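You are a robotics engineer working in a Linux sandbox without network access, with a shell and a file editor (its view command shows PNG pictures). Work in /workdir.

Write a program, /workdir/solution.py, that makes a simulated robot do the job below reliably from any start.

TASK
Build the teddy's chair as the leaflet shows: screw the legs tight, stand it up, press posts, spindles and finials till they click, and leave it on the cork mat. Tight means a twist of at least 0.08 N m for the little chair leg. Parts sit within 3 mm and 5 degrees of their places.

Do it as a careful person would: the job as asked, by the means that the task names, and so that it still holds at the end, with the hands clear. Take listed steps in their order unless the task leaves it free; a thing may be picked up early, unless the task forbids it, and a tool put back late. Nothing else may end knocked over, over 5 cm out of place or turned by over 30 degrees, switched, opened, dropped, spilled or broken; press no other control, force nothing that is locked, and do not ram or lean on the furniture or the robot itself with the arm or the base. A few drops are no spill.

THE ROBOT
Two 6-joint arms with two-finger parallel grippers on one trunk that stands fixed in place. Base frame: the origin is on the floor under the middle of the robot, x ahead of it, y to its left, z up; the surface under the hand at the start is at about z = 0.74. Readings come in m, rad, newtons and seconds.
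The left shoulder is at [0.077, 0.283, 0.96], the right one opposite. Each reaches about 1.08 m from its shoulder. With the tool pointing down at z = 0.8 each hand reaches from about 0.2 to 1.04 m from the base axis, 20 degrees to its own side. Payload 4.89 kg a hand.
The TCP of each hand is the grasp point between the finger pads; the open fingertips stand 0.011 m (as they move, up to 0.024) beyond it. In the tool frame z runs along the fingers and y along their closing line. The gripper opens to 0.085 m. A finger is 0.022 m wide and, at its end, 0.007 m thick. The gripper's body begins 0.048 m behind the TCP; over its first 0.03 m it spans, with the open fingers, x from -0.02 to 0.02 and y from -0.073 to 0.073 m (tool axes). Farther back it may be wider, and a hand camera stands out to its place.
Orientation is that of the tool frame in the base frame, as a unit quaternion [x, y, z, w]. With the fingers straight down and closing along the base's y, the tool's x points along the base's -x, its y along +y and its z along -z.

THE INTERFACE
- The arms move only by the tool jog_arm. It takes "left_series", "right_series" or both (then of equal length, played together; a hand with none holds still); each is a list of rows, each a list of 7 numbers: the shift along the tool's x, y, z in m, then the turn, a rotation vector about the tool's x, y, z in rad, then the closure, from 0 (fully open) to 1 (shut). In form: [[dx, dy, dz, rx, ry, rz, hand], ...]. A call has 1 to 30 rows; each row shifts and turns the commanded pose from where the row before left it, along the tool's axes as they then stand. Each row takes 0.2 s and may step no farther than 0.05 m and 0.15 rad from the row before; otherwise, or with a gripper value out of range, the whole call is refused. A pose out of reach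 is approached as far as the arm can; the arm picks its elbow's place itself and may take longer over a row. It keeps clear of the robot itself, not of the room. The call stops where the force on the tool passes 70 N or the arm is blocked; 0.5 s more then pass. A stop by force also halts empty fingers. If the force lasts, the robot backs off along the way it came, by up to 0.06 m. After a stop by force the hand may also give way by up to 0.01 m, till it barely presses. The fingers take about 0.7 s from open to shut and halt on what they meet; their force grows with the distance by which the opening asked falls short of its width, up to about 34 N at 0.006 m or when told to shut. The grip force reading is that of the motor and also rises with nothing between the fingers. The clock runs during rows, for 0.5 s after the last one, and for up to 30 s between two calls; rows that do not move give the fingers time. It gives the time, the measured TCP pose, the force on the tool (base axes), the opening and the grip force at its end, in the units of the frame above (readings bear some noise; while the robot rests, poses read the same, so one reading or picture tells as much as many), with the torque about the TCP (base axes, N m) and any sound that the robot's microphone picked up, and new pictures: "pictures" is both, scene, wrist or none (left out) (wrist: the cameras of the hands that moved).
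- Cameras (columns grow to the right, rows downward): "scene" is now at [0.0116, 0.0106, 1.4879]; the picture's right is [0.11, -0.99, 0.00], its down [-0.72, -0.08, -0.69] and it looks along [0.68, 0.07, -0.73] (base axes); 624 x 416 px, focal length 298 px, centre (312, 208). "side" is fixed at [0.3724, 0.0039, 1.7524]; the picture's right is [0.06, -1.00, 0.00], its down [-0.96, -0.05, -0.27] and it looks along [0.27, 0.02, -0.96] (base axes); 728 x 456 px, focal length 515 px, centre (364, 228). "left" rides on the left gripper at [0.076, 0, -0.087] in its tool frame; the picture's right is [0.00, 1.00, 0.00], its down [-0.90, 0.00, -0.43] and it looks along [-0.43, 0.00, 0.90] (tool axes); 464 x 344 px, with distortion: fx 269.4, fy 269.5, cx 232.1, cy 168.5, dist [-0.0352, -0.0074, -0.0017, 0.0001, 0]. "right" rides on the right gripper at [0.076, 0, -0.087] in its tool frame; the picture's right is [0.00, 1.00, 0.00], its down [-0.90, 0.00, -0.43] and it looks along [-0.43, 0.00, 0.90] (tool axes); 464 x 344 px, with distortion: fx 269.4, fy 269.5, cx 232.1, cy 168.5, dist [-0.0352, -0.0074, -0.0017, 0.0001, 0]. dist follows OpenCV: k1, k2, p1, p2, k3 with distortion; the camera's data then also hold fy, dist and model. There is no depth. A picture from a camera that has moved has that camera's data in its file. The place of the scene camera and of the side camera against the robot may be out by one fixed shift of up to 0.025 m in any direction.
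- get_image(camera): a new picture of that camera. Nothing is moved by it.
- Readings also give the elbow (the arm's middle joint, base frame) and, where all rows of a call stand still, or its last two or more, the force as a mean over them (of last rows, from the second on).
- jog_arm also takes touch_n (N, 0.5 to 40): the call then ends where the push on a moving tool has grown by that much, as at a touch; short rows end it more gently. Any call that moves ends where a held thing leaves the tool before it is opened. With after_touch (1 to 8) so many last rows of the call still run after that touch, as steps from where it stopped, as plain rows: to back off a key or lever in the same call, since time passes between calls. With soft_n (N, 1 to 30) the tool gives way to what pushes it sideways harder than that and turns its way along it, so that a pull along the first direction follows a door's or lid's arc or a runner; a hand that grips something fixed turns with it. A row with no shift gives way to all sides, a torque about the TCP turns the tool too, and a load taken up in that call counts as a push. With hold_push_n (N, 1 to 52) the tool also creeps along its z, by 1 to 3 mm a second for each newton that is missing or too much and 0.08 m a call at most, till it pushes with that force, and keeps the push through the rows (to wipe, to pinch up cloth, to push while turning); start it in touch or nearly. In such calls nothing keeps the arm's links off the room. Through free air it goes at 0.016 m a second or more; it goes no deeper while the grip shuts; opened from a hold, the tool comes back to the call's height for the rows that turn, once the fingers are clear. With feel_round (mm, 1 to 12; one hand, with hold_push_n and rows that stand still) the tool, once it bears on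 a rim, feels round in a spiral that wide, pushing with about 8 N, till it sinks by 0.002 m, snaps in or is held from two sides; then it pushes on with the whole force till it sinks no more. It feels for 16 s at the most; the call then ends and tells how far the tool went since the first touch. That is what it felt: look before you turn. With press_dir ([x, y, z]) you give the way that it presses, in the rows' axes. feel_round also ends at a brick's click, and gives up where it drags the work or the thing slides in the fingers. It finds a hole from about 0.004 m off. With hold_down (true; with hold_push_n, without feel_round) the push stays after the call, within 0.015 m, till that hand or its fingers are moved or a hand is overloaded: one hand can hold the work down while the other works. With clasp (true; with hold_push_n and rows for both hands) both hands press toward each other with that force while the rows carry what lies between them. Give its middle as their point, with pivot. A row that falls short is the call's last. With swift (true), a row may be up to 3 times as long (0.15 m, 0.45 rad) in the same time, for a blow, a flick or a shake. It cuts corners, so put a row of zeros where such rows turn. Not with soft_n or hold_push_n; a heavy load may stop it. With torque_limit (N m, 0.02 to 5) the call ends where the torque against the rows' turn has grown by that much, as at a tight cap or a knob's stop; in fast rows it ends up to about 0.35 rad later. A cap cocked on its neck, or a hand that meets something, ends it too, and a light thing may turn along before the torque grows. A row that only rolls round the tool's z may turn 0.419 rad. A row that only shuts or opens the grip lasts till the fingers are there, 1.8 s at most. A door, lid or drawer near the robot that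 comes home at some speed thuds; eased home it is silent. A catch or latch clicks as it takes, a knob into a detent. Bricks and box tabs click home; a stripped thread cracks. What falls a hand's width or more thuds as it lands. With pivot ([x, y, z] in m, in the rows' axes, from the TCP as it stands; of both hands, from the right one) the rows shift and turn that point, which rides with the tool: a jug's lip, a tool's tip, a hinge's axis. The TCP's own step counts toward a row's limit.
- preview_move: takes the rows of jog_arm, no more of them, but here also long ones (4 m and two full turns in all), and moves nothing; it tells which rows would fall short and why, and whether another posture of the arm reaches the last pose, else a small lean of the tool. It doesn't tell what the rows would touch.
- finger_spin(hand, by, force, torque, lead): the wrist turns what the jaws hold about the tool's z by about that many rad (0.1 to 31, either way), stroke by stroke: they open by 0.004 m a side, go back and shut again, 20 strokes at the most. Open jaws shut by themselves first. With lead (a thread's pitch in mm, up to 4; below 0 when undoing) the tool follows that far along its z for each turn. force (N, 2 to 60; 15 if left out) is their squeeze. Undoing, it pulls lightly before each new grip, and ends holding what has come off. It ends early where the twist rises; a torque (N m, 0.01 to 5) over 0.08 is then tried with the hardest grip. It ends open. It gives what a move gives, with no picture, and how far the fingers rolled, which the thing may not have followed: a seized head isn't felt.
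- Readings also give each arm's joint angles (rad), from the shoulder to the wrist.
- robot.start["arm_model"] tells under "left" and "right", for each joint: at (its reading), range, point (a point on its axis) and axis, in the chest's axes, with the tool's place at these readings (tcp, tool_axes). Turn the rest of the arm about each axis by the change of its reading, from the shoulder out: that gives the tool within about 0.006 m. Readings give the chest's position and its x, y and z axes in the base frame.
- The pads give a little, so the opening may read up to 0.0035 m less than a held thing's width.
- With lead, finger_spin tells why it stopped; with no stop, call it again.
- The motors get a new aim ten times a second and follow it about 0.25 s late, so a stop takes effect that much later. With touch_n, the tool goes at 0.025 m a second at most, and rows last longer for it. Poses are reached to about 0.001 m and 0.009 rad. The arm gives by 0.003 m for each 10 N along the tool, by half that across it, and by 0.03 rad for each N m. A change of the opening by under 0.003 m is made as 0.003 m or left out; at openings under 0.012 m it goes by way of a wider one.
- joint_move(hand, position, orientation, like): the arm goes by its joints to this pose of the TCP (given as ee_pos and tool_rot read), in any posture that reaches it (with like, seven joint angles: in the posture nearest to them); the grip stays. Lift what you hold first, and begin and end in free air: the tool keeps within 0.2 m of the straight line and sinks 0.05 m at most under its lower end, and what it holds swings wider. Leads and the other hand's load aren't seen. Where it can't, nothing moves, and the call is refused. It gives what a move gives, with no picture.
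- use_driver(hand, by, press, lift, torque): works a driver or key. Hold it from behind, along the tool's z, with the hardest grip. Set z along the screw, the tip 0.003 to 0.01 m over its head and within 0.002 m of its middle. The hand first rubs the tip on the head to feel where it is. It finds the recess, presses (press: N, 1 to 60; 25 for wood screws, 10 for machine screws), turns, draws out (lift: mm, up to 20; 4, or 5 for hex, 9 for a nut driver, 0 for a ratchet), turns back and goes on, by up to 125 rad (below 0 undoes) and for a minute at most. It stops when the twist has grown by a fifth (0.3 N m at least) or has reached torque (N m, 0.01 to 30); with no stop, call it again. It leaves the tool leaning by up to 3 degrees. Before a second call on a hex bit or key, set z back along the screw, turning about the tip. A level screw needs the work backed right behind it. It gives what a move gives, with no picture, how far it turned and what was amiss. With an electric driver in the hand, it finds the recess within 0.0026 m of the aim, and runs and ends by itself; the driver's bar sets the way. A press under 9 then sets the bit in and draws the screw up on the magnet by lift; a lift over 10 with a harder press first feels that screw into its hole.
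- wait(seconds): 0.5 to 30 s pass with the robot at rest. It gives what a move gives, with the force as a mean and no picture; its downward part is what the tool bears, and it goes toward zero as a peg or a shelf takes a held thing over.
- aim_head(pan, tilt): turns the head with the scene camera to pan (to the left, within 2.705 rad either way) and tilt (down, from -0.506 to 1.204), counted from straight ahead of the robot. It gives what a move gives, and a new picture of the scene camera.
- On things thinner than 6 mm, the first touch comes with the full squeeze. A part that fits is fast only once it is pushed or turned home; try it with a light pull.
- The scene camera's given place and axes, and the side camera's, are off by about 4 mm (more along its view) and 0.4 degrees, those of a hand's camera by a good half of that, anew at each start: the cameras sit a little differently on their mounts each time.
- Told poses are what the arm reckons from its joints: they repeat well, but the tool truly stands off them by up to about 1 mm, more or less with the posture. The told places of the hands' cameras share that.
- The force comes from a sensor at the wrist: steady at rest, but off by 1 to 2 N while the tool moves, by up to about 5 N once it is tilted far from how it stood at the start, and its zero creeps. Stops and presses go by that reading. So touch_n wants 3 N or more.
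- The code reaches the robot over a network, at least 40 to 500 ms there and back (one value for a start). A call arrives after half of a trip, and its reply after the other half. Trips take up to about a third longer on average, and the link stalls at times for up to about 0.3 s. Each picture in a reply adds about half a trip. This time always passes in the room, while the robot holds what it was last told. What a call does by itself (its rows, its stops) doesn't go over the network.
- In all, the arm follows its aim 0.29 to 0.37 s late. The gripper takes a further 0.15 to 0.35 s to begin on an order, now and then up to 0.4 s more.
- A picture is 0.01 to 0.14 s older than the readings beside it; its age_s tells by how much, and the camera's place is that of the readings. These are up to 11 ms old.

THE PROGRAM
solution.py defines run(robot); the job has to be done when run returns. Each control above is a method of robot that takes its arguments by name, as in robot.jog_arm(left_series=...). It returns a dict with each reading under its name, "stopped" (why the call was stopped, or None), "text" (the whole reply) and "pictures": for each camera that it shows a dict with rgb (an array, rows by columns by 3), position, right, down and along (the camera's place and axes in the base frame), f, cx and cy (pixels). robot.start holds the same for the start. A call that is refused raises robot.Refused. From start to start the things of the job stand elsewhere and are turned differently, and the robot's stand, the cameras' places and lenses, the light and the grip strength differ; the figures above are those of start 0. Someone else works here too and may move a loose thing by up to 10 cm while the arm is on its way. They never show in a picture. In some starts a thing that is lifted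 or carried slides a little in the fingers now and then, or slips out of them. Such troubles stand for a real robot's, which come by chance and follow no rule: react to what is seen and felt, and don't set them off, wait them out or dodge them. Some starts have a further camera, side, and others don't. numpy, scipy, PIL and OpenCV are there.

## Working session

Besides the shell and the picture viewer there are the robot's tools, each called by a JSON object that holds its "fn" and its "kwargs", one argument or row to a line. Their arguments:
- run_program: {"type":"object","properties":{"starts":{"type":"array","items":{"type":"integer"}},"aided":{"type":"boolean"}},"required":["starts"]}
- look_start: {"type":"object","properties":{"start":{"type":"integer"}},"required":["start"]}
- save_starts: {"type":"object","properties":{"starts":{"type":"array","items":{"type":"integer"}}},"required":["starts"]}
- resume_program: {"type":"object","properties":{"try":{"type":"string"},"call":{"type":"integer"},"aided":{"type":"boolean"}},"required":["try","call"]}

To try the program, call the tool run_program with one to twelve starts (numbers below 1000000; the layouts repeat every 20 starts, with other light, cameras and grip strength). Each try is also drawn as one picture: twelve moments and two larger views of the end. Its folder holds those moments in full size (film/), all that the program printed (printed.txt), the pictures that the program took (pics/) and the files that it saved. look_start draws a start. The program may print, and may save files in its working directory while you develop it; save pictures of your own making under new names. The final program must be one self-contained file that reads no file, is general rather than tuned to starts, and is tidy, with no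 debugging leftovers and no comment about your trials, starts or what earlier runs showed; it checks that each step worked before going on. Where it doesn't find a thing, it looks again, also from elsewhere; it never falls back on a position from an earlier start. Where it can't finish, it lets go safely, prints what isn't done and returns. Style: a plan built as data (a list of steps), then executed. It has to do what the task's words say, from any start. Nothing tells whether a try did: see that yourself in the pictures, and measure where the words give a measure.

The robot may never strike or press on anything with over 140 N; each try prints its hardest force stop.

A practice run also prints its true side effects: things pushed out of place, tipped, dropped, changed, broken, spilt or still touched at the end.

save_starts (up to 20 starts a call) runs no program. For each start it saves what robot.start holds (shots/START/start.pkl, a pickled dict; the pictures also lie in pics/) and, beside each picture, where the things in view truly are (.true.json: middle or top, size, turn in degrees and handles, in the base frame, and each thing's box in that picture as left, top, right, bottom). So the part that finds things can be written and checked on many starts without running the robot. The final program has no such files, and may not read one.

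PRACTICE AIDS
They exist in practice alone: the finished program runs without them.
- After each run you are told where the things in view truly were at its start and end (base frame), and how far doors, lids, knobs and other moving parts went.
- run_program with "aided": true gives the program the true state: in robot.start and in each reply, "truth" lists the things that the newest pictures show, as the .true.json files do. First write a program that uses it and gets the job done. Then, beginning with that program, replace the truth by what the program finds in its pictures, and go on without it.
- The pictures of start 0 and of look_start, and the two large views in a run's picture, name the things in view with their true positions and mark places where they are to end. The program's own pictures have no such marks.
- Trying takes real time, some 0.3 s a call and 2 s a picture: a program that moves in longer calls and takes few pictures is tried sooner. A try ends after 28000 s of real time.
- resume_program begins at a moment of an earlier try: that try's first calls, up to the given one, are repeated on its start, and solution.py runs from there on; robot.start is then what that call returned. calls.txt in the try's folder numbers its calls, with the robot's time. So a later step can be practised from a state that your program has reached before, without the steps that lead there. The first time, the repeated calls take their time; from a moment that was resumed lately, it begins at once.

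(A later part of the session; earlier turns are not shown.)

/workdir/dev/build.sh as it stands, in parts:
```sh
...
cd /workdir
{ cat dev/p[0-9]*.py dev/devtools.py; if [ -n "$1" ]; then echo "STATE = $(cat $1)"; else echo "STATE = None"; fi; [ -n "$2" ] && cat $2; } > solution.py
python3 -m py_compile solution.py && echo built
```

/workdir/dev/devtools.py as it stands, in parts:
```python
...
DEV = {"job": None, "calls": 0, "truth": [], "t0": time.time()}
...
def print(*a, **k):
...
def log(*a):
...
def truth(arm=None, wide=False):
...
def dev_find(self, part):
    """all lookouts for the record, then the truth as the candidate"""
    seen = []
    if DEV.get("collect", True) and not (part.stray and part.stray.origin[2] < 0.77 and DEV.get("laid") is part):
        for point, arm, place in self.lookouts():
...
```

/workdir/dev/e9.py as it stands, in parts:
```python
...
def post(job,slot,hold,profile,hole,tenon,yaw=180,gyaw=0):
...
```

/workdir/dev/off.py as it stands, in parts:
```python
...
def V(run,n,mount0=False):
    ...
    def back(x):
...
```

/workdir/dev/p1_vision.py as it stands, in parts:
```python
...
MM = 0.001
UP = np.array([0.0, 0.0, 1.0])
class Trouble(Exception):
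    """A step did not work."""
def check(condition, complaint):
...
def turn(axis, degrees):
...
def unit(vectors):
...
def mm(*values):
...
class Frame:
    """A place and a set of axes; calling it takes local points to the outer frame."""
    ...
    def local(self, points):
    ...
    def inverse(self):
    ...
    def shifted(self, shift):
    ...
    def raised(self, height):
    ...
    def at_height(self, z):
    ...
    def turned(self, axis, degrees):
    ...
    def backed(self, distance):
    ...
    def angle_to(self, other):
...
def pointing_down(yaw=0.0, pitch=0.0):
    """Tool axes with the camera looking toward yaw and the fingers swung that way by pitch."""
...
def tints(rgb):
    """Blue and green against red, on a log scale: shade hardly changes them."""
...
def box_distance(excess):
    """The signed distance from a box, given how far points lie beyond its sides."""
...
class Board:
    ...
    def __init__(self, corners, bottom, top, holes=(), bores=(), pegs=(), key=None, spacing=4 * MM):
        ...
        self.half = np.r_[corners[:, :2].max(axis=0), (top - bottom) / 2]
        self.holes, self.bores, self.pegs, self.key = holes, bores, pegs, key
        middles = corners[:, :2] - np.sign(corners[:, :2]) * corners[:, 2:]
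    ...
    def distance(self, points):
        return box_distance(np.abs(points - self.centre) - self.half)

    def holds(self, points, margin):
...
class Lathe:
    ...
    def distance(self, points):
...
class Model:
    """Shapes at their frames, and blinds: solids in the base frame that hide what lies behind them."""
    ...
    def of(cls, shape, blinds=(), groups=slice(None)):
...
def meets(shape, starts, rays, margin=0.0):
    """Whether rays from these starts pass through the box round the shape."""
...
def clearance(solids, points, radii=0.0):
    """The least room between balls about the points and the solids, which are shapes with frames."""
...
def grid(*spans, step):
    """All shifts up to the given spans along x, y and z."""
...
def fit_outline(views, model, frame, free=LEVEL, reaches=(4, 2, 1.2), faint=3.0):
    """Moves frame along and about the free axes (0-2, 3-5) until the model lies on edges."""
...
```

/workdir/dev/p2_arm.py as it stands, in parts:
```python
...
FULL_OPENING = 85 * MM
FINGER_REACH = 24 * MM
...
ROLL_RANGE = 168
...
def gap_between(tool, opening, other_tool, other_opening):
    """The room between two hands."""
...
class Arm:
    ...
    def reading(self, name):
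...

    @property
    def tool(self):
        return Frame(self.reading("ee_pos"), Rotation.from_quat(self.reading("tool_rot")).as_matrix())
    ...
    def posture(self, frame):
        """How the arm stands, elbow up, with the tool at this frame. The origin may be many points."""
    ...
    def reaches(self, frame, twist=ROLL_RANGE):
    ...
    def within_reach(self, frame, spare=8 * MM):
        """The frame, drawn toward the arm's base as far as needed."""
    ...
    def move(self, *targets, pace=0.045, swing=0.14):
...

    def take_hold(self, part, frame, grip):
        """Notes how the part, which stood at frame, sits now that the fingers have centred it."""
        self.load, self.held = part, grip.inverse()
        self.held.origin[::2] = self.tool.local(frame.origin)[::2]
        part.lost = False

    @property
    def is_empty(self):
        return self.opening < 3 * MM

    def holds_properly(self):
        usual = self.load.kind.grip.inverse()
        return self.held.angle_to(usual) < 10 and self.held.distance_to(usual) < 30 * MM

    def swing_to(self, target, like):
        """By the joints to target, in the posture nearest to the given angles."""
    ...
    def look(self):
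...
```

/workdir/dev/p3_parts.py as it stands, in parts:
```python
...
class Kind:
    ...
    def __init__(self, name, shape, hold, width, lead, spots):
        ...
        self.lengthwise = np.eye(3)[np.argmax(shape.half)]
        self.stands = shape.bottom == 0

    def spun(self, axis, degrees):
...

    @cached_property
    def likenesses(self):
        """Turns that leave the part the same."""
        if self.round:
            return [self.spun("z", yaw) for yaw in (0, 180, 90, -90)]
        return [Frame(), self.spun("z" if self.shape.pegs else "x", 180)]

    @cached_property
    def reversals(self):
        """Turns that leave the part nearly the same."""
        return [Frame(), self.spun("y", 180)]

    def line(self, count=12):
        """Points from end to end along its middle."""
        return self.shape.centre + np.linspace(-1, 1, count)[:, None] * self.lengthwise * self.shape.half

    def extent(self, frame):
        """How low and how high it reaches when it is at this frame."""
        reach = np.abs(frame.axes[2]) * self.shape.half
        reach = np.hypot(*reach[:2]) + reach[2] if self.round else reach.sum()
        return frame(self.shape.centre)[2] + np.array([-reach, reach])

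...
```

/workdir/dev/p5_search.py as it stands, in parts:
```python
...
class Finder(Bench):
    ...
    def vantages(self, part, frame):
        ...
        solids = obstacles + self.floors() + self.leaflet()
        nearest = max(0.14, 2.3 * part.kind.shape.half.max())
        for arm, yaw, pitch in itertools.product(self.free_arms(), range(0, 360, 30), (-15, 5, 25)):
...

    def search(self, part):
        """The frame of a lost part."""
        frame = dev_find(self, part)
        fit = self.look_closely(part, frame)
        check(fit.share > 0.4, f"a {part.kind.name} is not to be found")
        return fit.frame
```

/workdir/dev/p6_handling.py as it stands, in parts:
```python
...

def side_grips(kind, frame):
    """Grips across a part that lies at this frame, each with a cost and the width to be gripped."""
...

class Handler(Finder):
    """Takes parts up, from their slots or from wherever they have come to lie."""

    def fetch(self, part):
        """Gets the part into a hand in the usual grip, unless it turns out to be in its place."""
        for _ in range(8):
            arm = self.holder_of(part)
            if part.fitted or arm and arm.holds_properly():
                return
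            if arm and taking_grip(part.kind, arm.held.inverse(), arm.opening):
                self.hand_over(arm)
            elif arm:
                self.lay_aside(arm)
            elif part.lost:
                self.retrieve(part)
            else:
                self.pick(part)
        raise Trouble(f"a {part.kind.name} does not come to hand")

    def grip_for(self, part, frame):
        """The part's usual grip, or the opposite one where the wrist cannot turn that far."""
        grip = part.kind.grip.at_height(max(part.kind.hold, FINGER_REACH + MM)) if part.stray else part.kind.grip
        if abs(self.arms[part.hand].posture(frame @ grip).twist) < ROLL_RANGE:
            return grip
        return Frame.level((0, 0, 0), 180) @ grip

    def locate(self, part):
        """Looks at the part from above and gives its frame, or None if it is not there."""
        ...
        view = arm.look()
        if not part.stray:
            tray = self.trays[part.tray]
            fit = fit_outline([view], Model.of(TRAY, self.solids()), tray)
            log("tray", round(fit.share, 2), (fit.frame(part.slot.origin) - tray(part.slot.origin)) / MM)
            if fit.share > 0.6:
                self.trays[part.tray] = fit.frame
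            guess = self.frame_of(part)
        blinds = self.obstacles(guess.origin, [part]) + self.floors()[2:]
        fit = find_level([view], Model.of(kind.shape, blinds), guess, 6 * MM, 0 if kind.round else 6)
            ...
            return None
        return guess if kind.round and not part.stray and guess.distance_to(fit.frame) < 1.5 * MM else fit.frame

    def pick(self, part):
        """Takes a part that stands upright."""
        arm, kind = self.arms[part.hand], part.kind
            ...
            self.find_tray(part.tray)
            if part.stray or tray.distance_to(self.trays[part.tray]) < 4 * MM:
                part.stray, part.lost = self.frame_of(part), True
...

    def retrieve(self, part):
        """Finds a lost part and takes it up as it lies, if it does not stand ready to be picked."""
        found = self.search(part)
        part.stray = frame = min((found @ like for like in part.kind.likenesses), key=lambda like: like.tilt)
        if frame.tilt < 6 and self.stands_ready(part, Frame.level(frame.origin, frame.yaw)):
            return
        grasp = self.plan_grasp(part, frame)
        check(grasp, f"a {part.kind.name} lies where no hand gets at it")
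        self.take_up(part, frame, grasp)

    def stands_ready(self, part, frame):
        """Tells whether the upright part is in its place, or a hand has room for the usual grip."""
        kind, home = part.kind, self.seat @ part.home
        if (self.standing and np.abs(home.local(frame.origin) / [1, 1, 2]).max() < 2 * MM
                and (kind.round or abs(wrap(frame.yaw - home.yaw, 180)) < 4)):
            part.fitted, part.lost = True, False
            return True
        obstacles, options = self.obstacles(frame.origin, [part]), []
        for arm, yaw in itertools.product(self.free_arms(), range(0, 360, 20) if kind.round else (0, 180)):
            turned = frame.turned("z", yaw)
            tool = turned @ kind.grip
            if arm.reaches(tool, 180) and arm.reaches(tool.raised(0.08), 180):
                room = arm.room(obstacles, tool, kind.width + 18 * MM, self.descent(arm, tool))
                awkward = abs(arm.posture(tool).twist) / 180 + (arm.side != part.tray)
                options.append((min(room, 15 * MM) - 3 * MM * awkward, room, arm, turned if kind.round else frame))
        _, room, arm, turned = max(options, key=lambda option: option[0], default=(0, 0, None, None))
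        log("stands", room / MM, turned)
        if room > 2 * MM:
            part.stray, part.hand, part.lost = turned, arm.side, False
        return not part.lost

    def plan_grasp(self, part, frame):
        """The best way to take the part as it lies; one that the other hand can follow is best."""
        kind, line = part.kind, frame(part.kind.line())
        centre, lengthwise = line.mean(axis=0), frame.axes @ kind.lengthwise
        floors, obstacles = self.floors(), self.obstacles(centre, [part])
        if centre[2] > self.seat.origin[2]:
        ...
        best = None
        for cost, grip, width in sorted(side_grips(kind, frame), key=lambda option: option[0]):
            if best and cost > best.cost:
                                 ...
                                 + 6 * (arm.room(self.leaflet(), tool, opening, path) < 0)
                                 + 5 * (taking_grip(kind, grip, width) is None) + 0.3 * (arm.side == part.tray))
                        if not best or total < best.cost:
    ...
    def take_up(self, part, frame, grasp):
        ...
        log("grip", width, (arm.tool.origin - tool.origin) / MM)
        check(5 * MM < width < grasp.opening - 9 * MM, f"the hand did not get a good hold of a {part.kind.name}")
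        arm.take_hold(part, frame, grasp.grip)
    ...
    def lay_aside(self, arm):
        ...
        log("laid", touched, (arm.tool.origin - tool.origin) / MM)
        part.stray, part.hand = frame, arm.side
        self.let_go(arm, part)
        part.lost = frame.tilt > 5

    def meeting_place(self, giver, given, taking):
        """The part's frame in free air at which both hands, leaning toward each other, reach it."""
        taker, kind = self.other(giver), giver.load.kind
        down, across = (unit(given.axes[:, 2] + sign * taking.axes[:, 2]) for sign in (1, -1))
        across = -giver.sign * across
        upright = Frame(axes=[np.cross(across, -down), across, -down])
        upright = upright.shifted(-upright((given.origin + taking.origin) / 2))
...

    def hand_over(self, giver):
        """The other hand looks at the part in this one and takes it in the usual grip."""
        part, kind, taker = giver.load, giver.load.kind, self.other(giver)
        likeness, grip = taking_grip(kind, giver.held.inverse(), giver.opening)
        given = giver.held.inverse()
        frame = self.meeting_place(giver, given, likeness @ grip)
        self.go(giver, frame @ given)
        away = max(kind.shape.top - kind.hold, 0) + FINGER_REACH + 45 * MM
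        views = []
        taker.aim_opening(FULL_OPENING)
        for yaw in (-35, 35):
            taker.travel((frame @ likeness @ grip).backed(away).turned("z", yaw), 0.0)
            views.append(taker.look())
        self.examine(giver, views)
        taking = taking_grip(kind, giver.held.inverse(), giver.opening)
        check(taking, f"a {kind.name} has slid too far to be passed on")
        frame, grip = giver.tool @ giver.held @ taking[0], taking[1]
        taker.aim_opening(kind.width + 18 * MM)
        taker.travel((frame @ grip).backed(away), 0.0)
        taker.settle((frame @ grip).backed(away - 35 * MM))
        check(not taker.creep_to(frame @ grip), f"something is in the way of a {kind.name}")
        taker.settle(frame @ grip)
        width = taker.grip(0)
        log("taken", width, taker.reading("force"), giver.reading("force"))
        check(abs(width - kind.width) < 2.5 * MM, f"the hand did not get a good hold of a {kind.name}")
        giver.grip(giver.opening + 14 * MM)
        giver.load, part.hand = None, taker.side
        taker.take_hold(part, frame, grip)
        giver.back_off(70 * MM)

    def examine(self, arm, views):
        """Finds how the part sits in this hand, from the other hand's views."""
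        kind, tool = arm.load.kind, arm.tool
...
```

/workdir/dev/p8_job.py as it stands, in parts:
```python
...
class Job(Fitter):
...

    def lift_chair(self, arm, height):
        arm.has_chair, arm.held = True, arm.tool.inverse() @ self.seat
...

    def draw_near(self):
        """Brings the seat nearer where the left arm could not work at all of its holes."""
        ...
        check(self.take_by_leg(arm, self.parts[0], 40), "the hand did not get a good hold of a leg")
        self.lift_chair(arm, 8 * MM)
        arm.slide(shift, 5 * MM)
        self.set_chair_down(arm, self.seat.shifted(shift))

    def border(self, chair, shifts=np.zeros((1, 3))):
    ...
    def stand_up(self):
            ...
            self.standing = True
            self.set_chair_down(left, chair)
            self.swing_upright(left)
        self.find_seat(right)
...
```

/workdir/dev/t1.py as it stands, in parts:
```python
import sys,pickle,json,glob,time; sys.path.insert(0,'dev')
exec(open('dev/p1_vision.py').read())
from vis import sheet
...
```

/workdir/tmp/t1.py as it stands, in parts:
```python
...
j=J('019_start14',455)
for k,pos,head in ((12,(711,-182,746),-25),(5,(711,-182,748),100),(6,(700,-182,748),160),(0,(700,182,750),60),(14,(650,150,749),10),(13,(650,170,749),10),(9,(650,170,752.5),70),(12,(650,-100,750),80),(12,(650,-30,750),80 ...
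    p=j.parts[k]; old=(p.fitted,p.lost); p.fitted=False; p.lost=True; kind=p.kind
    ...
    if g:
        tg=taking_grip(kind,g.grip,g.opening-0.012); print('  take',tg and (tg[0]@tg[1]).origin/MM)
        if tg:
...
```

View /workdir/tmp/a.png

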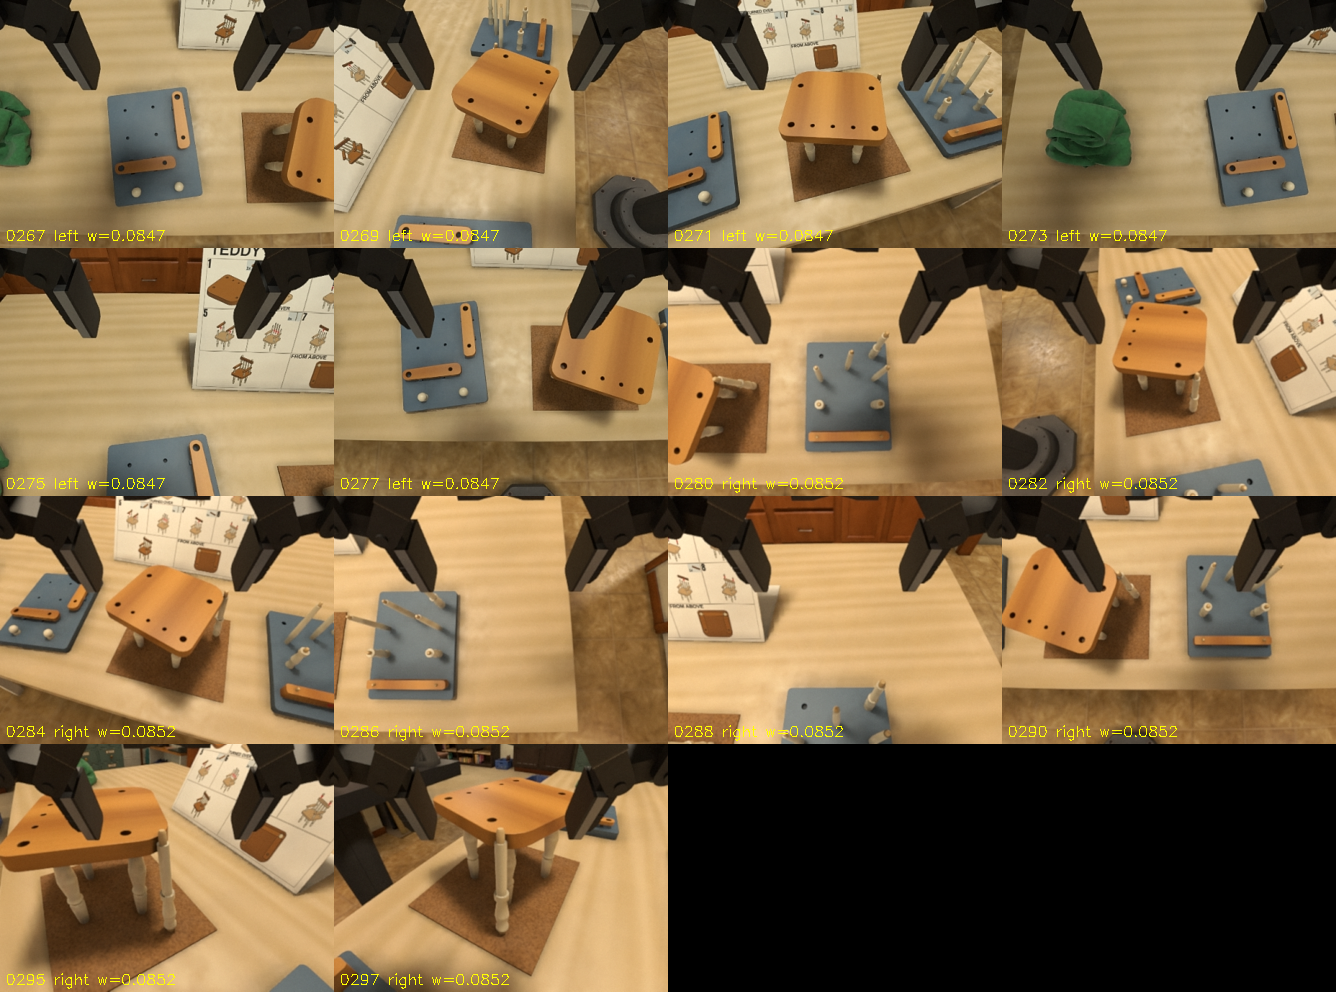

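```bash
cd /workdir; cat > tmp/t2.py <<'E'
exec(open('/workdir/dev/off.py').read())
ims=[]
L=[('019_start14',455),('020_start10',282),('020_start10',271),('019_start8',207),('019_start11',330),('019_start9',318)]
for r,n in L:
    v=V(r,n); rgb=cv2.GaussianBlur(v.rgb,(0,0),0.8); b,g=tints(rgb); 
    ok=v.clear&(rgb.mean(-1)>60); mb=np.median(b[ok]); mg=np.median(g[ok])
    print(r,n,mb,mg)
    im=np.clip(np.stack([128+(b-mb)*400,128+((g-mg)-0.4*(b-mb))*900,128-(b-mb)*400],-1),0,255).astype(np.uint8)
    ims+=[np.ascontiguousarray(v.rgb[::-1,::-1,::-1].astype(np.uint8)),np.ascontiguousarray(im[::-1,::-1])]
sheet('tmp/a.png',[cv2.resize(i,None,fx=.75,fy=.75,interpolation=cv2.INTER_AREA) for i in ims],4)
E
python3 tmp/t2.py
```

```text
019_start14 455 -0.5339956 -0.18945694
020_start10 282 -0.58709025 -0.20932078
020_start10 271 -0.4928174 -0.15039587
019_start8 207 -0.6145098 -0.21902514
019_start11 330 -0.5046885 -0.13160253
019_start9 318 -0.4269781 -0.10924244
```

View /workdir/tmp/a.png

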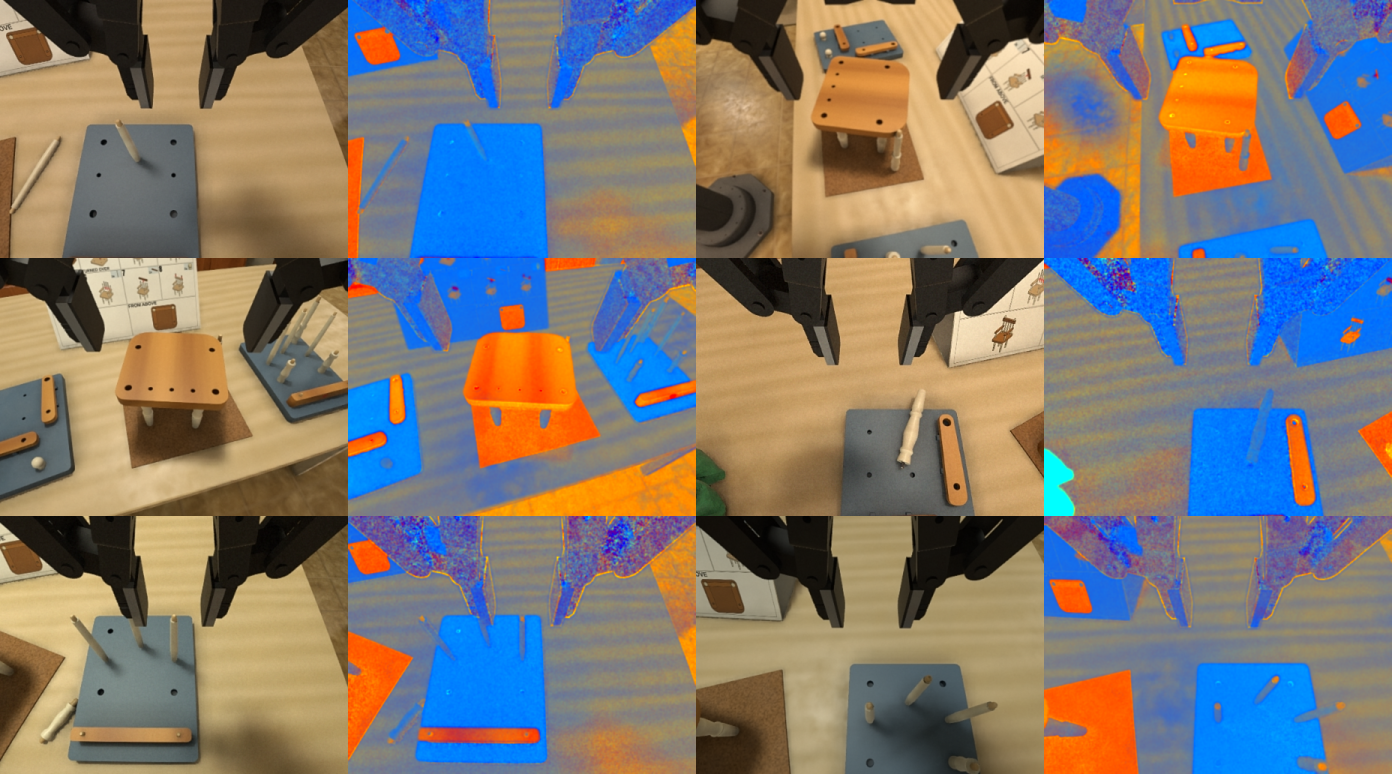

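```bash
cd /workdir; python3 - <<'E'
def sub(f,a,b):
    s=open(f).read(); assert s.count(a)>=1,(f,a); open(f,'w').write(s.replace(a,b))
def cut(f,a,b,new):
    s=open(f).read(); i=s.index(a); j=s.index(b,i) if b else len(s); open(f,'w').write(s[:i]+new+s[j:])
f='dev/p1_vision.py'
sub(f,'''        self.holes, self.bores, self.pegs, self.key = holes''','''        self.rounding = corners[:2, 2]
        self.holes, self.bores, self.pegs, self.key = holes''')
sub(f,'''        return box_distance(np.abs(points - self.centre) - self.half)
''','''        excess = np.abs(points - self.centre) - self.half
        radius = np.where(points[..., 0] > 0, *self.rounding)
        beside = box_distance(excess[..., :2] + radius[..., None]) - radius
        return box_distance(np.stack([beside, excess[..., 2]], axis=-1))
''')
f='dev/p3_parts.py'
cut(f,'    @cached_property\n    def likenesses','    @cached_property\n    def reversals','''    def likenesses(self):
        """Turns that leave the part the same."""
        if self.round:
            return [self.spun("z", yaw) for yaw in (0, 180, 90, -90)]
        return [Frame(), self.spun("z" if self.shape.pegs else "x", 180)]

    def likest(self, frame, wanted):
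        """Of the frames that put the part as this one does, the one that is turned most like wanted."""
        if self.round:
            (a, b, _), (c, d, _), _ = frame.axes.T @ wanted.axes
            return frame.turned("z", np.degrees(np.arctan2(c - b, a + d)))
        return min((frame @ likeness for likeness in self.likenesses()), key=wanted.angle_to)

    def is_usual(self, grip):
        """Whether the part can be fitted when the tool has this frame in the part's."""
        usual = self.grip.inverse()
        miss = self.grip @ self.likest(grip.inverse(), usual)
        return miss.angle_to(Frame()) < 10 and np.all(np.abs(miss.origin) < 5 * MM + 25 * MM * self.lengthwise)

''')
f='dev/p2_arm.py'
cut(f,'    def take_hold(','    @property\n    def is_empty','''    def take_hold(self, part, frame, grip):
        """Notes how the part, which stood at frame, sits now that the fingers have centred it."""
        held = grip.inverse()
        held.origin[::2] = self.tool.local(frame.origin)[::2]
        self.load, self.held = part, part.kind.likest(held, part.kind.grip.inverse())
        part.hand, part.lost = self.side, False

''')
cut(f,'    def holds_properly','    def swing_to','''    def holds_properly(self):
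        return self.load.kind.is_usual(self.held.inverse())

''')
f='dev/p6_handling.py'
cut(f,'def side_grips','class Handler','''def across(kind, side, way, pitch=0):
    """Tool axes, in the part's frame, for a hand that comes from this side, and the width it meets."""
    ahead = way * kind.lengthwise
    closing = np.cross(-side, ahead)
    width = 2 * (kind.shape.half[0] if kind.round else kind.shape.half @ np.abs(closing))
    return np.c_[ahead, closing, -side] @ turn("y", pitch), width


def sides(kind, first, step):
    return Rotation.from_rotvec(np.radians(np.arange(0, 360, step))[:, None] * kind.lengthwise).apply(first)


def side_holds(kind, way, pitch):
    """Costs and places of the TCP, along the part and along the tool's x and z, for pads that cross it."""
    cos, sin = np.cos(np.radians(pitch)), np.sin(np.radians(abs(pitch)))
    for spot, depth in itertools.product(kind.spots - kind.middle, mm(3, 4, 5.5, 7.5, 10)):
        tip = (depth - PAD * sin) / cos
        contact = PAD / cos + min(PAD / cos, tip / sin if pitch else 1.0)
        if min(kind.length / 2 - abs(spot) + contact / 2, contact) > 4.5 * MM:
            yield (12 * MM / depth + abs(spot) / 0.1,
                   spot + way * np.sign(pitch) * (PAD / cos - contact / 2), 0.0, tip - FINGER_REACH)


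def end_holds(kind, way, pitch):
    """The same for pads that lie along one end of the part."""
    usual = kind.shape.top - kind.hold + FINGER_REACH / 2 if kind.round else 40 * MM
    for inset, aside in itertools.product((*mm(6, 14, 26), usual), mm(0, 7, -7)):
        if 4 * MM < inset < kind.length / 2 + 5 * MM:
            yield (1 + 8 * MM / inset + abs(aside) / (5 * MM),
                   way * np.sign(pitch) * (inset - kind.length / 2), aside, -FINGER_REACH / 2)


def grips_on(kind, frame):
    """Grips from above on a part that is at this frame, each with a cost and the width to be gripped."""
    top = kind.nearest_side(frame.axes[2] * [1, 1, not kind.round] + 1e-9)
    for side, way, pitch in itertools.product(sides(kind, top, 12 if kind.round else 90), (1, -1), range(-90, 91, 15)):
        axes, width = across(kind, side, way, pitch)
        lean = 180 - Frame(axes=frame.axes @ axes).tilt
        if lean < 50 and (way > 0 or abs(pitch) < 90):
            for cost, along, x, z in (side_holds if abs(pitch) < 50 else end_holds)(kind, way, pitch):
                origin = kind.shape.centre + along * kind.lengthwise + axes @ [x, 0, z]
                yield cost + lean / 25 + min(abs(pitch), 90 - abs(pitch)) / 45, Frame(origin, axes), width


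def can_meet(given, opening, taking, width):
    """Whether two hands can have these grips on a part at once, roughly square to each other."""
    return (-0.35 < taking.axes[:, 2] @ given.axes[:, 2] < 0.55
            and gap_between(given, opening, taking, width + 18 * MM) > 2 * MM)


def usual_taking(kind, given, opening):
    """The usual grip, or one a little off it, that a second hand can take while the first has this one."""
    shifts = mm([0, 0, 0], [0, 0, 4], [0, 0, 9.5]) if kind.round else np.outer((0, 7, -7, 14, -14), mm(1, 0, 0))
    facing = kind.spun("z", np.degrees(np.arctan2(*given.axes[1::-1, 2]))) if kind.round else Frame()
    grips = (facing @ like @ kind.grip.shifted(shift) for shift in shifts for like in kind.likenesses())
    return next((grip for grip in grips if can_meet(given, opening, grip, kind.width)), None)


def passing_taking(kind, given, opening):
    """A grip across a round part that a second hand can take, and from which it can pass it back."""
    first = unit(given.axes[:, 1] * [1, 1, 0])
    for spot, side in itertools.product(kind.spots if kind.round else (), sides(kind, first, 90)):
        axes, width = across(kind, side, -1)
        grip = Frame(spot * kind.lengthwise + side * FINGER_REACH / 2, axes)
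        if can_meet(given, opening, grip, width) and usual_taking(kind, grip, width):
            return grip
    return None


def taking_grip(kind, given, opening):
    return usual_taking(kind, given, opening) or passing_taking(kind, given, opening)


def detour(kind, grip, width):
    """The cost of getting from this grip to the usual one."""
    if kind.is_usual(grip):
        return 0
    return 3 if usual_taking(kind, grip, width) else 6 if passing_taking(kind, grip, width) else 8


''')
cut(f,'    def fetch(self','    def locate','''    def fetch(self, part):
        """Gets the part into a hand in the usual grip, unless it turns out to be in its place."""
        for _ in range(10):
            arm = self.holder_of(part)
            if part.fitted or arm and arm.holds_properly():
                return
            if arm and taking_grip(part.kind, arm.held.inverse(), arm.opening):
                self.hand_over(arm)
            elif arm:
                self.lay_aside(arm)
            elif part.stray:
                self.retrieve(part)
            else:
                self.pick(part)
        raise Trouble(f"a {part.kind.name} does not come to hand")

    def grip_for(self, part, frame):
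        """The part's usual grip, or the opposite one where the wrist cannot turn that far."""
        if abs(self.arms[part.hand].posture(frame @ part.kind.grip).twist) < ROLL_RANGE:
            return part.kind.grip
        return Frame.level((0, 0, 0), 180) @ part.kind.grip

''')
cut(f,'        if not part.stray:\n            tray','        blinds =','''        tray = self.trays[part.tray]
        fit = fit_outline([view], Model.of(TRAY, self.solids()), tray)
        log("tray", round(fit.share, 2), (fit.frame(part.slot.origin) - tray(part.slot.origin)) / MM)
        if fit.share > 0.6:
            self.trays[part.tray] = fit.frame
        guess = self.frame_of(part)
''')
sub(f,'kind.round and not part.stray and guess','kind.round and guess')
sub(f,'if part.stray or tray.distance_to','if tray.distance_to')
sub(f,'"""Takes a part that stands upright."""','"""Takes a part from its slot."""')
cut(f,'    def retrieve(self','    def plan_grasp','''    def retrieve(self, part):
        """Finds a part that has strayed and takes it up as it lies, drawing the chair aside if need be."""
        frame = self.search(part)
        home = self.seat @ part.home
        if (self.standing and np.abs(home.local(frame.origin) / [1, 1, 2]).max() < 2 * MM
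                and part.kind.likest(frame, home).angle_to(home) < 6):
            part.fitted = True
            return
        grasp = self.plan_grasp(part, frame)
        if grasp:
            self.take_up(part, frame, grasp)
            return
        check(self.standing, f"a {part.kind.name} lies where no hand gets at it")
        if not self.handles():
            self.swap_with_twin(part)
            return
        place = self.seat
        holder = self.draw_chair_aside(frame(part.kind.line()))
        frame = self.search(part)
        grasp = self.plan_grasp(part, frame)
        if grasp:
            self.take_up(part, frame, grasp)
        helper = self.other(holder)
        self.go(helper, helper.within_reach(Frame(self.trays[helper.side].origin, helper.tool.axes)
                                            .at_height(self.clear_height(helper))))
        self.carry_chair(holder, place)
        self.release_chair(holder)
        check(grasp, f"a {part.kind.name} lies where no hand gets at it")

    def swap_with_twin(self, part):
        """Lets a like part, still in its slot, take this one's turn."""
        twins = [twin for twin in self.parts if twin.kind is part.kind and not twin.fitted and not twin.stray]
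        check(twins, f"a {part.kind.name} lies where no hand gets at it")
        part.slot, part.stray, twins[0].stray = twins[0].slot, None, part.stray

''')
sub(f,'sorted(side_grips(kind, frame), key','sorted(grips_on(kind, frame), key')
sub(f,'+ 5 * (taking_grip(kind, grip, width) is None) + 0.3 * (arm.side == part.tray))','+ detour(kind, grip, width))')
sub(f,'check(5 * MM < width < grasp','check(4 * MM < width < grasp')
sub(f,'''        part.stray, part.hand = frame, arm.side
        self.let_go(arm, part)
        part.lost = frame.tilt > 5
''','''        part.stray = frame
        self.let_go(arm, part)
''')
sub(f,'down, across = (unit','down, leftward = (unit')
sub(f,'''        across = -giver.sign * across
        upright = Frame(axes=[np.cross(across, -down), across, -down])''','''        leftward *= -giver.sign
        upright = Frame(axes=[np.cross(down, leftward), leftward, -down])''')
sub(f,'taker, kind = self.other(giver), giver.load.kind\n','taker, kind = self.other(giver), giver.load.kind\n')
cut(f,'    def hand_over(','    def examine(','''    def hand_over(self, giver):
        """The other hand looks at the part in this one and takes it over."""
        part, kind, taker = giver.load, giver.load.kind, self.other(giver)
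        given = giver.held.inverse()
        grip = taking_grip(kind, given, giver.opening)
        frame = self.meeting_place(giver, given, grip)
        self.go(giver, frame @ given)
        away = max(-grip.local(kind.line())[:, 2].min(), 0) + FINGER_REACH + 45 * MM
        views = []
        taker.aim_opening(FULL_OPENING)
        for yaw in (-35, 35):
            taker.travel((frame @ grip).backed(away).turned("z", yaw), 0.0)
            views.append(taker.look())
        self.examine(giver, views)
        frame, grip = giver.tool @ giver.held, taking_grip(kind, giver.held.inverse(), giver.opening)
        check(grip, f"a {kind.name} has slid too far to be passed on")
        taker.aim_opening(max(kind.width, 15 * MM) + 18 * MM)
        taker.travel((frame @ grip).backed(away), 0.0)
        taker.move((frame @ grip).backed(away - 25 * MM), pace=0.015)
        taker.settle((frame @ grip).backed(away - 25 * MM))
        check(not taker.creep_to(frame @ grip), f"something is in the way of a {kind.name}")
        taker.settle(frame @ grip)
        width = taker.grip(0)
        log("taken", width, taker.reading("force"), giver.reading("force"))
        check(4 * MM < width and (abs(width - kind.width) < 3 * MM or not kind.is_usual(grip)),
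              f"the hand did not get a good hold of a {kind.name}")
        giver.load = None
        taker.take_hold(part, frame, grip)
        giver.grip(giver.opening + 14 * MM)
        giver.back_off(max(-given.local(kind.line())[:, 2].min(), 0) + 60 * MM)

''')
sub(f,'class Handler(Finder):','class Handler(Mover):')
sub('dev/p3_parts.py','''        self.stands = shape.bottom == 0
''','''        self.middle, self.length = shape.centre @ self.lengthwise, 2 * shape.half.max()
        self.stands = shape.bottom == 0
''')
f='dev/p5_search.py'
sub(f,'2.3 * part.kind.shape.half.max()','1.15 * part.kind.length')
cut(f,'    def search(self',None,'''    def search(self, part):
        """Gives the frame of a part that has strayed."""
        kind = part.kind
        fit = None if part.lost else self.look_closely(part, part.stray)
        if not fit or fit.share < 0.5:
            part.lost = True
            fit = self.look_closely(part, dev_find(self, part))
        check(fit.share > 0.4, f"a {kind.name} is not to be found")
        frame = kind.likest(fit.frame, Frame())
        if kind.stands and frame.tilt < (8 if kind.round else 2.5):
            frame = Frame.level(frame(kind.shape.centre) - kind.shape.centre, frame.yaw)
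        part.stray, part.lost = frame, False
        return frame
''')
# the chair mover
f='dev/p8_job.py'
cut(f,'    def lift_chair(','    def draw_near(','')
sub(f,'''        self.lift_chair(arm, 8 * MM)
        arm.slide(shift, 5 * MM)
        self.set_chair_down(arm, self.seat.shifted(shift))
''','''        self.carry_chair(arm, self.seat.shifted(shift), 8 * MM)
        self.release_chair(arm)
''')
sub(f,'''            self.set_chair_down(left, chair)
''','''            self.lower_chair(left, chair)
            self.release_chair(left)
''')
open('dev/p5z_mover.py','w').write('''

# ---------------------------------------------------------------- carrying the chair

class Mover(Finder):
    """Takes the chair by one of its parts and sets it down elsewhere."""

    def lift_chair(self, arm, height):
        if not arm.has_chair:
            arm.has_chair, arm.held = True, arm.tool.inverse() @ self.seat
        arm.slide(UP * height, 5 * MM)
        log("lifted", arm.reading("force"), arm.reading("ft_torque")); truth()

    def lower_chair(self, arm, place):
        """Lowers the chair, which hangs a little over this place, until it rests."""
        check(arm.lower_to((place @ arm.held.inverse()).origin[2] - 12 * MM, pace=2 * MM), "the chair found no rest")
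        log("down", (arm.tool @ arm.held).origin / MM - place.origin / MM); truth()
        self.seat = place

    def carry_chair(self, arm, place, height=30 * MM):
        self.lift_chair(arm, height)
        arm.move(place.raised(height) @ arm.held.inverse(), pace=10 * MM, swing=0.05)
        self.lower_chair(arm, place)

    def release_chair(self, arm):
        arm.has_chair = False
        arm.grip(arm.opening + 20 * MM)
        arm.back_off(90 * MM)

    def handles(self):
        """Grips by which the standing chair can be lifted, in the seat's frame, with their widths."""
        rail = [part for part in self.parts_on_seat() if part.kind is RAIL]
        if rail:
            return [(rail[0].home @ like @ RAIL.grip, RAIL.width) for like in RAIL.likenesses()]
        return [(Frame(post.home(mm(0, 0, 120)), pointing_down(np.degrees(np.arctan2(*post.home.origin[1::-1])) + side)),
                 BACK_POST.width) for post in self.parts_on_seat() if post.kind is BACK_POST for side in (90, -90)]

    def take_chair(self, arm, place):
        """Grips the standing chair so that this hand can carry it to the place."""
        handles = [handle for handle in self.handles() if all(arm.reaches(seat @ handle[0])
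                                                              for seat in (self.seat, place.raised(30 * MM)))]
        check(handles, "the chair offers the hand nothing to lift it by")
        grip, width = max(handles, key=lambda handle: arm.sign * self.seat(handle[0].origin)[1]
                          - 0.1 * MM * abs(arm.posture(self.seat @ handle[0]).twist))
        arm.aim_opening(width + 16 * MM)
        self.go(arm, arm.within_reach((self.seat @ grip).raised(70 * MM)))
        check(self.follow_seat(arm, arm.look()), "the chair has moved")
        arm.move(arm.within_reach((self.seat @ grip).raised(52 * MM)), pace=0.02)
        check(not arm.creep_to(self.seat @ grip, touch=3), "something is in the way of the hand")
        arm.settle(self.seat @ grip)
        check(abs(arm.grip(0) - width) < 2.5 * MM, "the hand did not get a good hold of the chair")

    def draw_chair_aside(self, points):
        """Moves the chair as far from these points as there is room for; gives the hand that still has it."""
        feet = np.concatenate([LEG.line() + leg.home.origin for leg in self.parts[:4]])
        chair = self.seat(np.r_[OTHER_FACE(feet), SEAT_FACE.rim])
        solids = self.floors()[2:] + self.leaflet() + self.solids([p for p in self.parts if p.fitted or p.stray])
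        level = points * [1, 1, 0] + self.seat.origin * UP
        shifts = [shift for shift in grid(0.08, 0.2, 0, step=0.01)
                  if np.min(chair[:len(feet), 0]) + shift[0] > self.mat.origin[0] - 0.16
                  and clearance(solids, chair + np.linspace(0.5, 1, 3)[:, None, None] * shift) > 18 * MM]
        shift = max(shifts, key=lambda shift: np.minimum(SEAT_FACE.distance(self.seat.local(level - shift) - UP * MM), 0.08).mean()
                    + 0.02 * abs(shift[1]) - 0.05 * np.linalg.norm(shift), default=np.zeros(3))
        arm = self.left if shift[1] > 0 else self.right
        log("aside", shift / MM)
        self.take_chair(arm, self.seat.shifted(shift))
        self.carry_chair(arm, self.seat.shifted(shift))
        return arm
''')
sub('dev/devtools.py','''    if DEV.get("collect", True) and not (part.stray and part.stray.origin[2] < 0.77 and DEV.get("laid") is part):''','''    if DEV.get("collect", True):''')
E
ls dev/p[0-9]*; sed -i 's/^        tg=taking_grip.*/        tg=taking_grip(kind,g.grip,g.opening-0.012); print("  take",tg and tg.origin\/MM, detour(kind,g.grip,g.opening-0.012))/; s/tg\[0\]@tg\[1\]/tg/g' tmp/t1.py; sed -i 's/(0,(700,182,750),60),(14,(650,150,749),10),(13,(650,170,749),10),(9,(650,170,752.5),70)/(0,(700,482,751),60),(14,(650,450,749),10),(13,(650,470,749),10),(9,(650,470,752.5),70)/' tmp/t1.py; python3 tmp/t1.py | grep -v vant; LC_ALL=C ls dev/p[0-9]*.py | tr '\n' ' '
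```

```text
dev/p1_vision.py
dev/p2_arm.py
dev/p3_parts.py
dev/p4_bench.py
dev/p5_search.py
dev/p5z_mover.py
dev/p6_handling.py
dev/p7_fitting.py
dev/p8_job.py
grasp 7.5 right [-20.   0.  42.] [ 1. -0.  0.] [ 36.25 -16.9    0.  ] (np.float64(144.56281335311286), np.float64(0.2469081733618016))
  plan 4.4
  take [ 0.  0. 92.] 3
  meet [ 683.2  263.7 1126.4] mm, yaw -90.00, tilt 135.00 (np.float64(-129.66556801434643), np.float64(0.0513407133821987)) (np.float64(-114.15052348173154), np.float64(0.17019235349674178))
grasp 5.3 right [-18.5   0.   52. ] [ 1. -0.  0.] [-0.  0.  0.] (np.float64(91.4860031586784), np.float64(0.2356004129437086))
  plan 3.7
  take [ 0.  0. 97.] 3
  meet [ 683.2  266.  1127.6] mm, yaw 90.00, tilt 135.00 (np.float64(50.174319341951524), np.float64(0.04948682294112128)) (np.float64(-113.88495516590966), np.float64(0.17137416774063352))
grasp 5.5 right [-18.5   0.    0. ] [ 1. -0.  0.] [-0.  0.  0.] (np.float64(-28.495882091489527), np.float64(0.22139667458288992))
  plan 3.2
  take [ 0.  0. 42.] 3
  meet [ 683.2  267.1 1128.7] mm, yaw -90.00, tilt 135.00 (np.float64(-129.8993068877321), np.float64(0.04844241367988544)) (np.float64(-113.76208224477384), np.float64(0.17220929654734807))
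grasp 4.8 left [-16.5   0.   42. ] [ 1. -0.  0.] [0. 0. 0.] (np.float64(-135.91471221957082), np.float64(0.2936763949435872))
  plan 6.0
  take [ 0.  0. 85.] 3
  meet [ 683.2  309.5 1127.6] mm, yaw 90.00, tilt 135.00 (np.float64(66.27891772386963), np.float64(0.18267040949441737)) (np.float64(50.07618909895218), np.float64(0.04128718531314146))
grasp 4.8 left [-16.5   0.   -6. ] [ 1. -0.  0.] [0. 0. 0.] (np.float64(-5.498712982142416), np.float64(0.3561495529449732))
  plan 0.7
  take [ 0.   0.  35.5] 3
  meet [ 683.2  309.  1128.2] mm, yaw -90.00, tilt 135.00 (np.float64(-113.65954273395427), np.float64(0.1824629270587823)) (np.float64(50.03946871409924), np.float64(0.04118432052852661))
grasp 5.1 left [-46.   16.5  13. ] [ 0. -1.  0.] [0. 0. 0.] (np.float64(-7.852740183229285), np.float64(0.3830425162463853))
  plan 1.4
  take [ 0.  0. 28.] 3
  meet [ 665.4  306.8 1137.5] mm, yaw -20.00, tilt 135.00 (np.float64(-44.82736306152212), np.float64(0.1242200303196922)) (np.float64(118.06844023340867), np.float64(0.06242272978535446))
grasp 4.7 left [-50.  14.   5.] [ 0. -1.  0.] [0. 0. 0.] (np.float64(-123.10908579357276), np.float64(0.35578967131254485))
  plan 2.5
  take [ 0.  0. 22.] 3
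  meet [ 663.4  307.3 1135.9] mm, yaw 160.00, tilt 135.00 (np.float64(135.07872067624714), np.float64(0.12663054814034336)) (np.float64(118.16329160409617), np.float64(0.06081884715361652))
  plan 3.1
  plan 3.1
dev/p1_vision.py dev/p2_arm.py dev/p3_parts.py dev/p4_bench.py dev/p5_search.py dev/p5z_mover.py dev/p6_handling.py dev/p7_fitting.py dev/p8_job.py <string>:35: RuntimeWarning: invalid value encountered in divide
```

```bash
cd /workdir && ls dev && wc -l dev/*.py && ls runs | tail -30 && cat tmp/tail.py
```

```text
ba1.py
build.sh
devtools.py
e1.py
e10.py
e11.py
e12.py
e13.py
e14.py
e15.py
e16.py
e17.py
e2.py
e3.py
e4.py
e5.py
e6.py
e7.py
e8.py
e9.py
lib0.py
mont.py
off.py
old
p1_vision.py
p2_arm.py
p3_parts.py
p4_bench.py
p5_search.py
p5z_mover.py
p6_handling.py
p7_fitting.py
p8_job.py
profs.py
profs2.py
reach.py
show.sh
slides.py
t1.py
views.py
vis.py
    46 dev/ba1.py
   126 dev/devtools.py
    12 dev/e1.py
    61 dev/e10.py
    20 dev/e11.py
    75 dev/e12.py
     9 dev/e13.py
    20 dev/e14.py
    16 dev/e15.py
    55 dev/e16.py
    16 dev/e17.py
    22 dev/e2.py
    32 dev/e3.py
    16 dev/e4.py
    19 dev/e5.py
     8 dev/e6.py
    24 dev/e7.py
    20 dev/e8.py
    61 dev/e9.py
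    76 dev/lib0.py
    15 dev/mont.py
    61 dev/off.py
   488 dev/p1_vision.py
   259 dev/p2_arm.py
   160 dev/p3_parts.py
   174 dev/p4_bench.py
   100 dev/p5_search.py
    68 dev/p5z_mover.py
   329 dev/p6_handling.py
   213 dev/p7_fitting.py
   183 dev/p8_job.py
    14 dev/profs.py
     8 dev/profs2.py
    20 dev/reach.py
     8 dev/slides.py
    18 dev/t1.py
    10 dev/views.py
    49 dev/vis.py
  2911 total
008_start0
009_start0
010_start0
011_start0
011_start20
011_start3
011_start5
012_start0
013_start0
014_start0
015_start0
016_start0
017_start0
018_start1
018_start2
018_start3
018_start4
019_start10
019_start11
019_start12
019_start13
019_start14
019_start15
019_start16
019_start5
019_start6
019_start7
019_start8
019_start9
020_start10
DEV["drops"] = {4: 0.55}; DEV["last"] = 11
```

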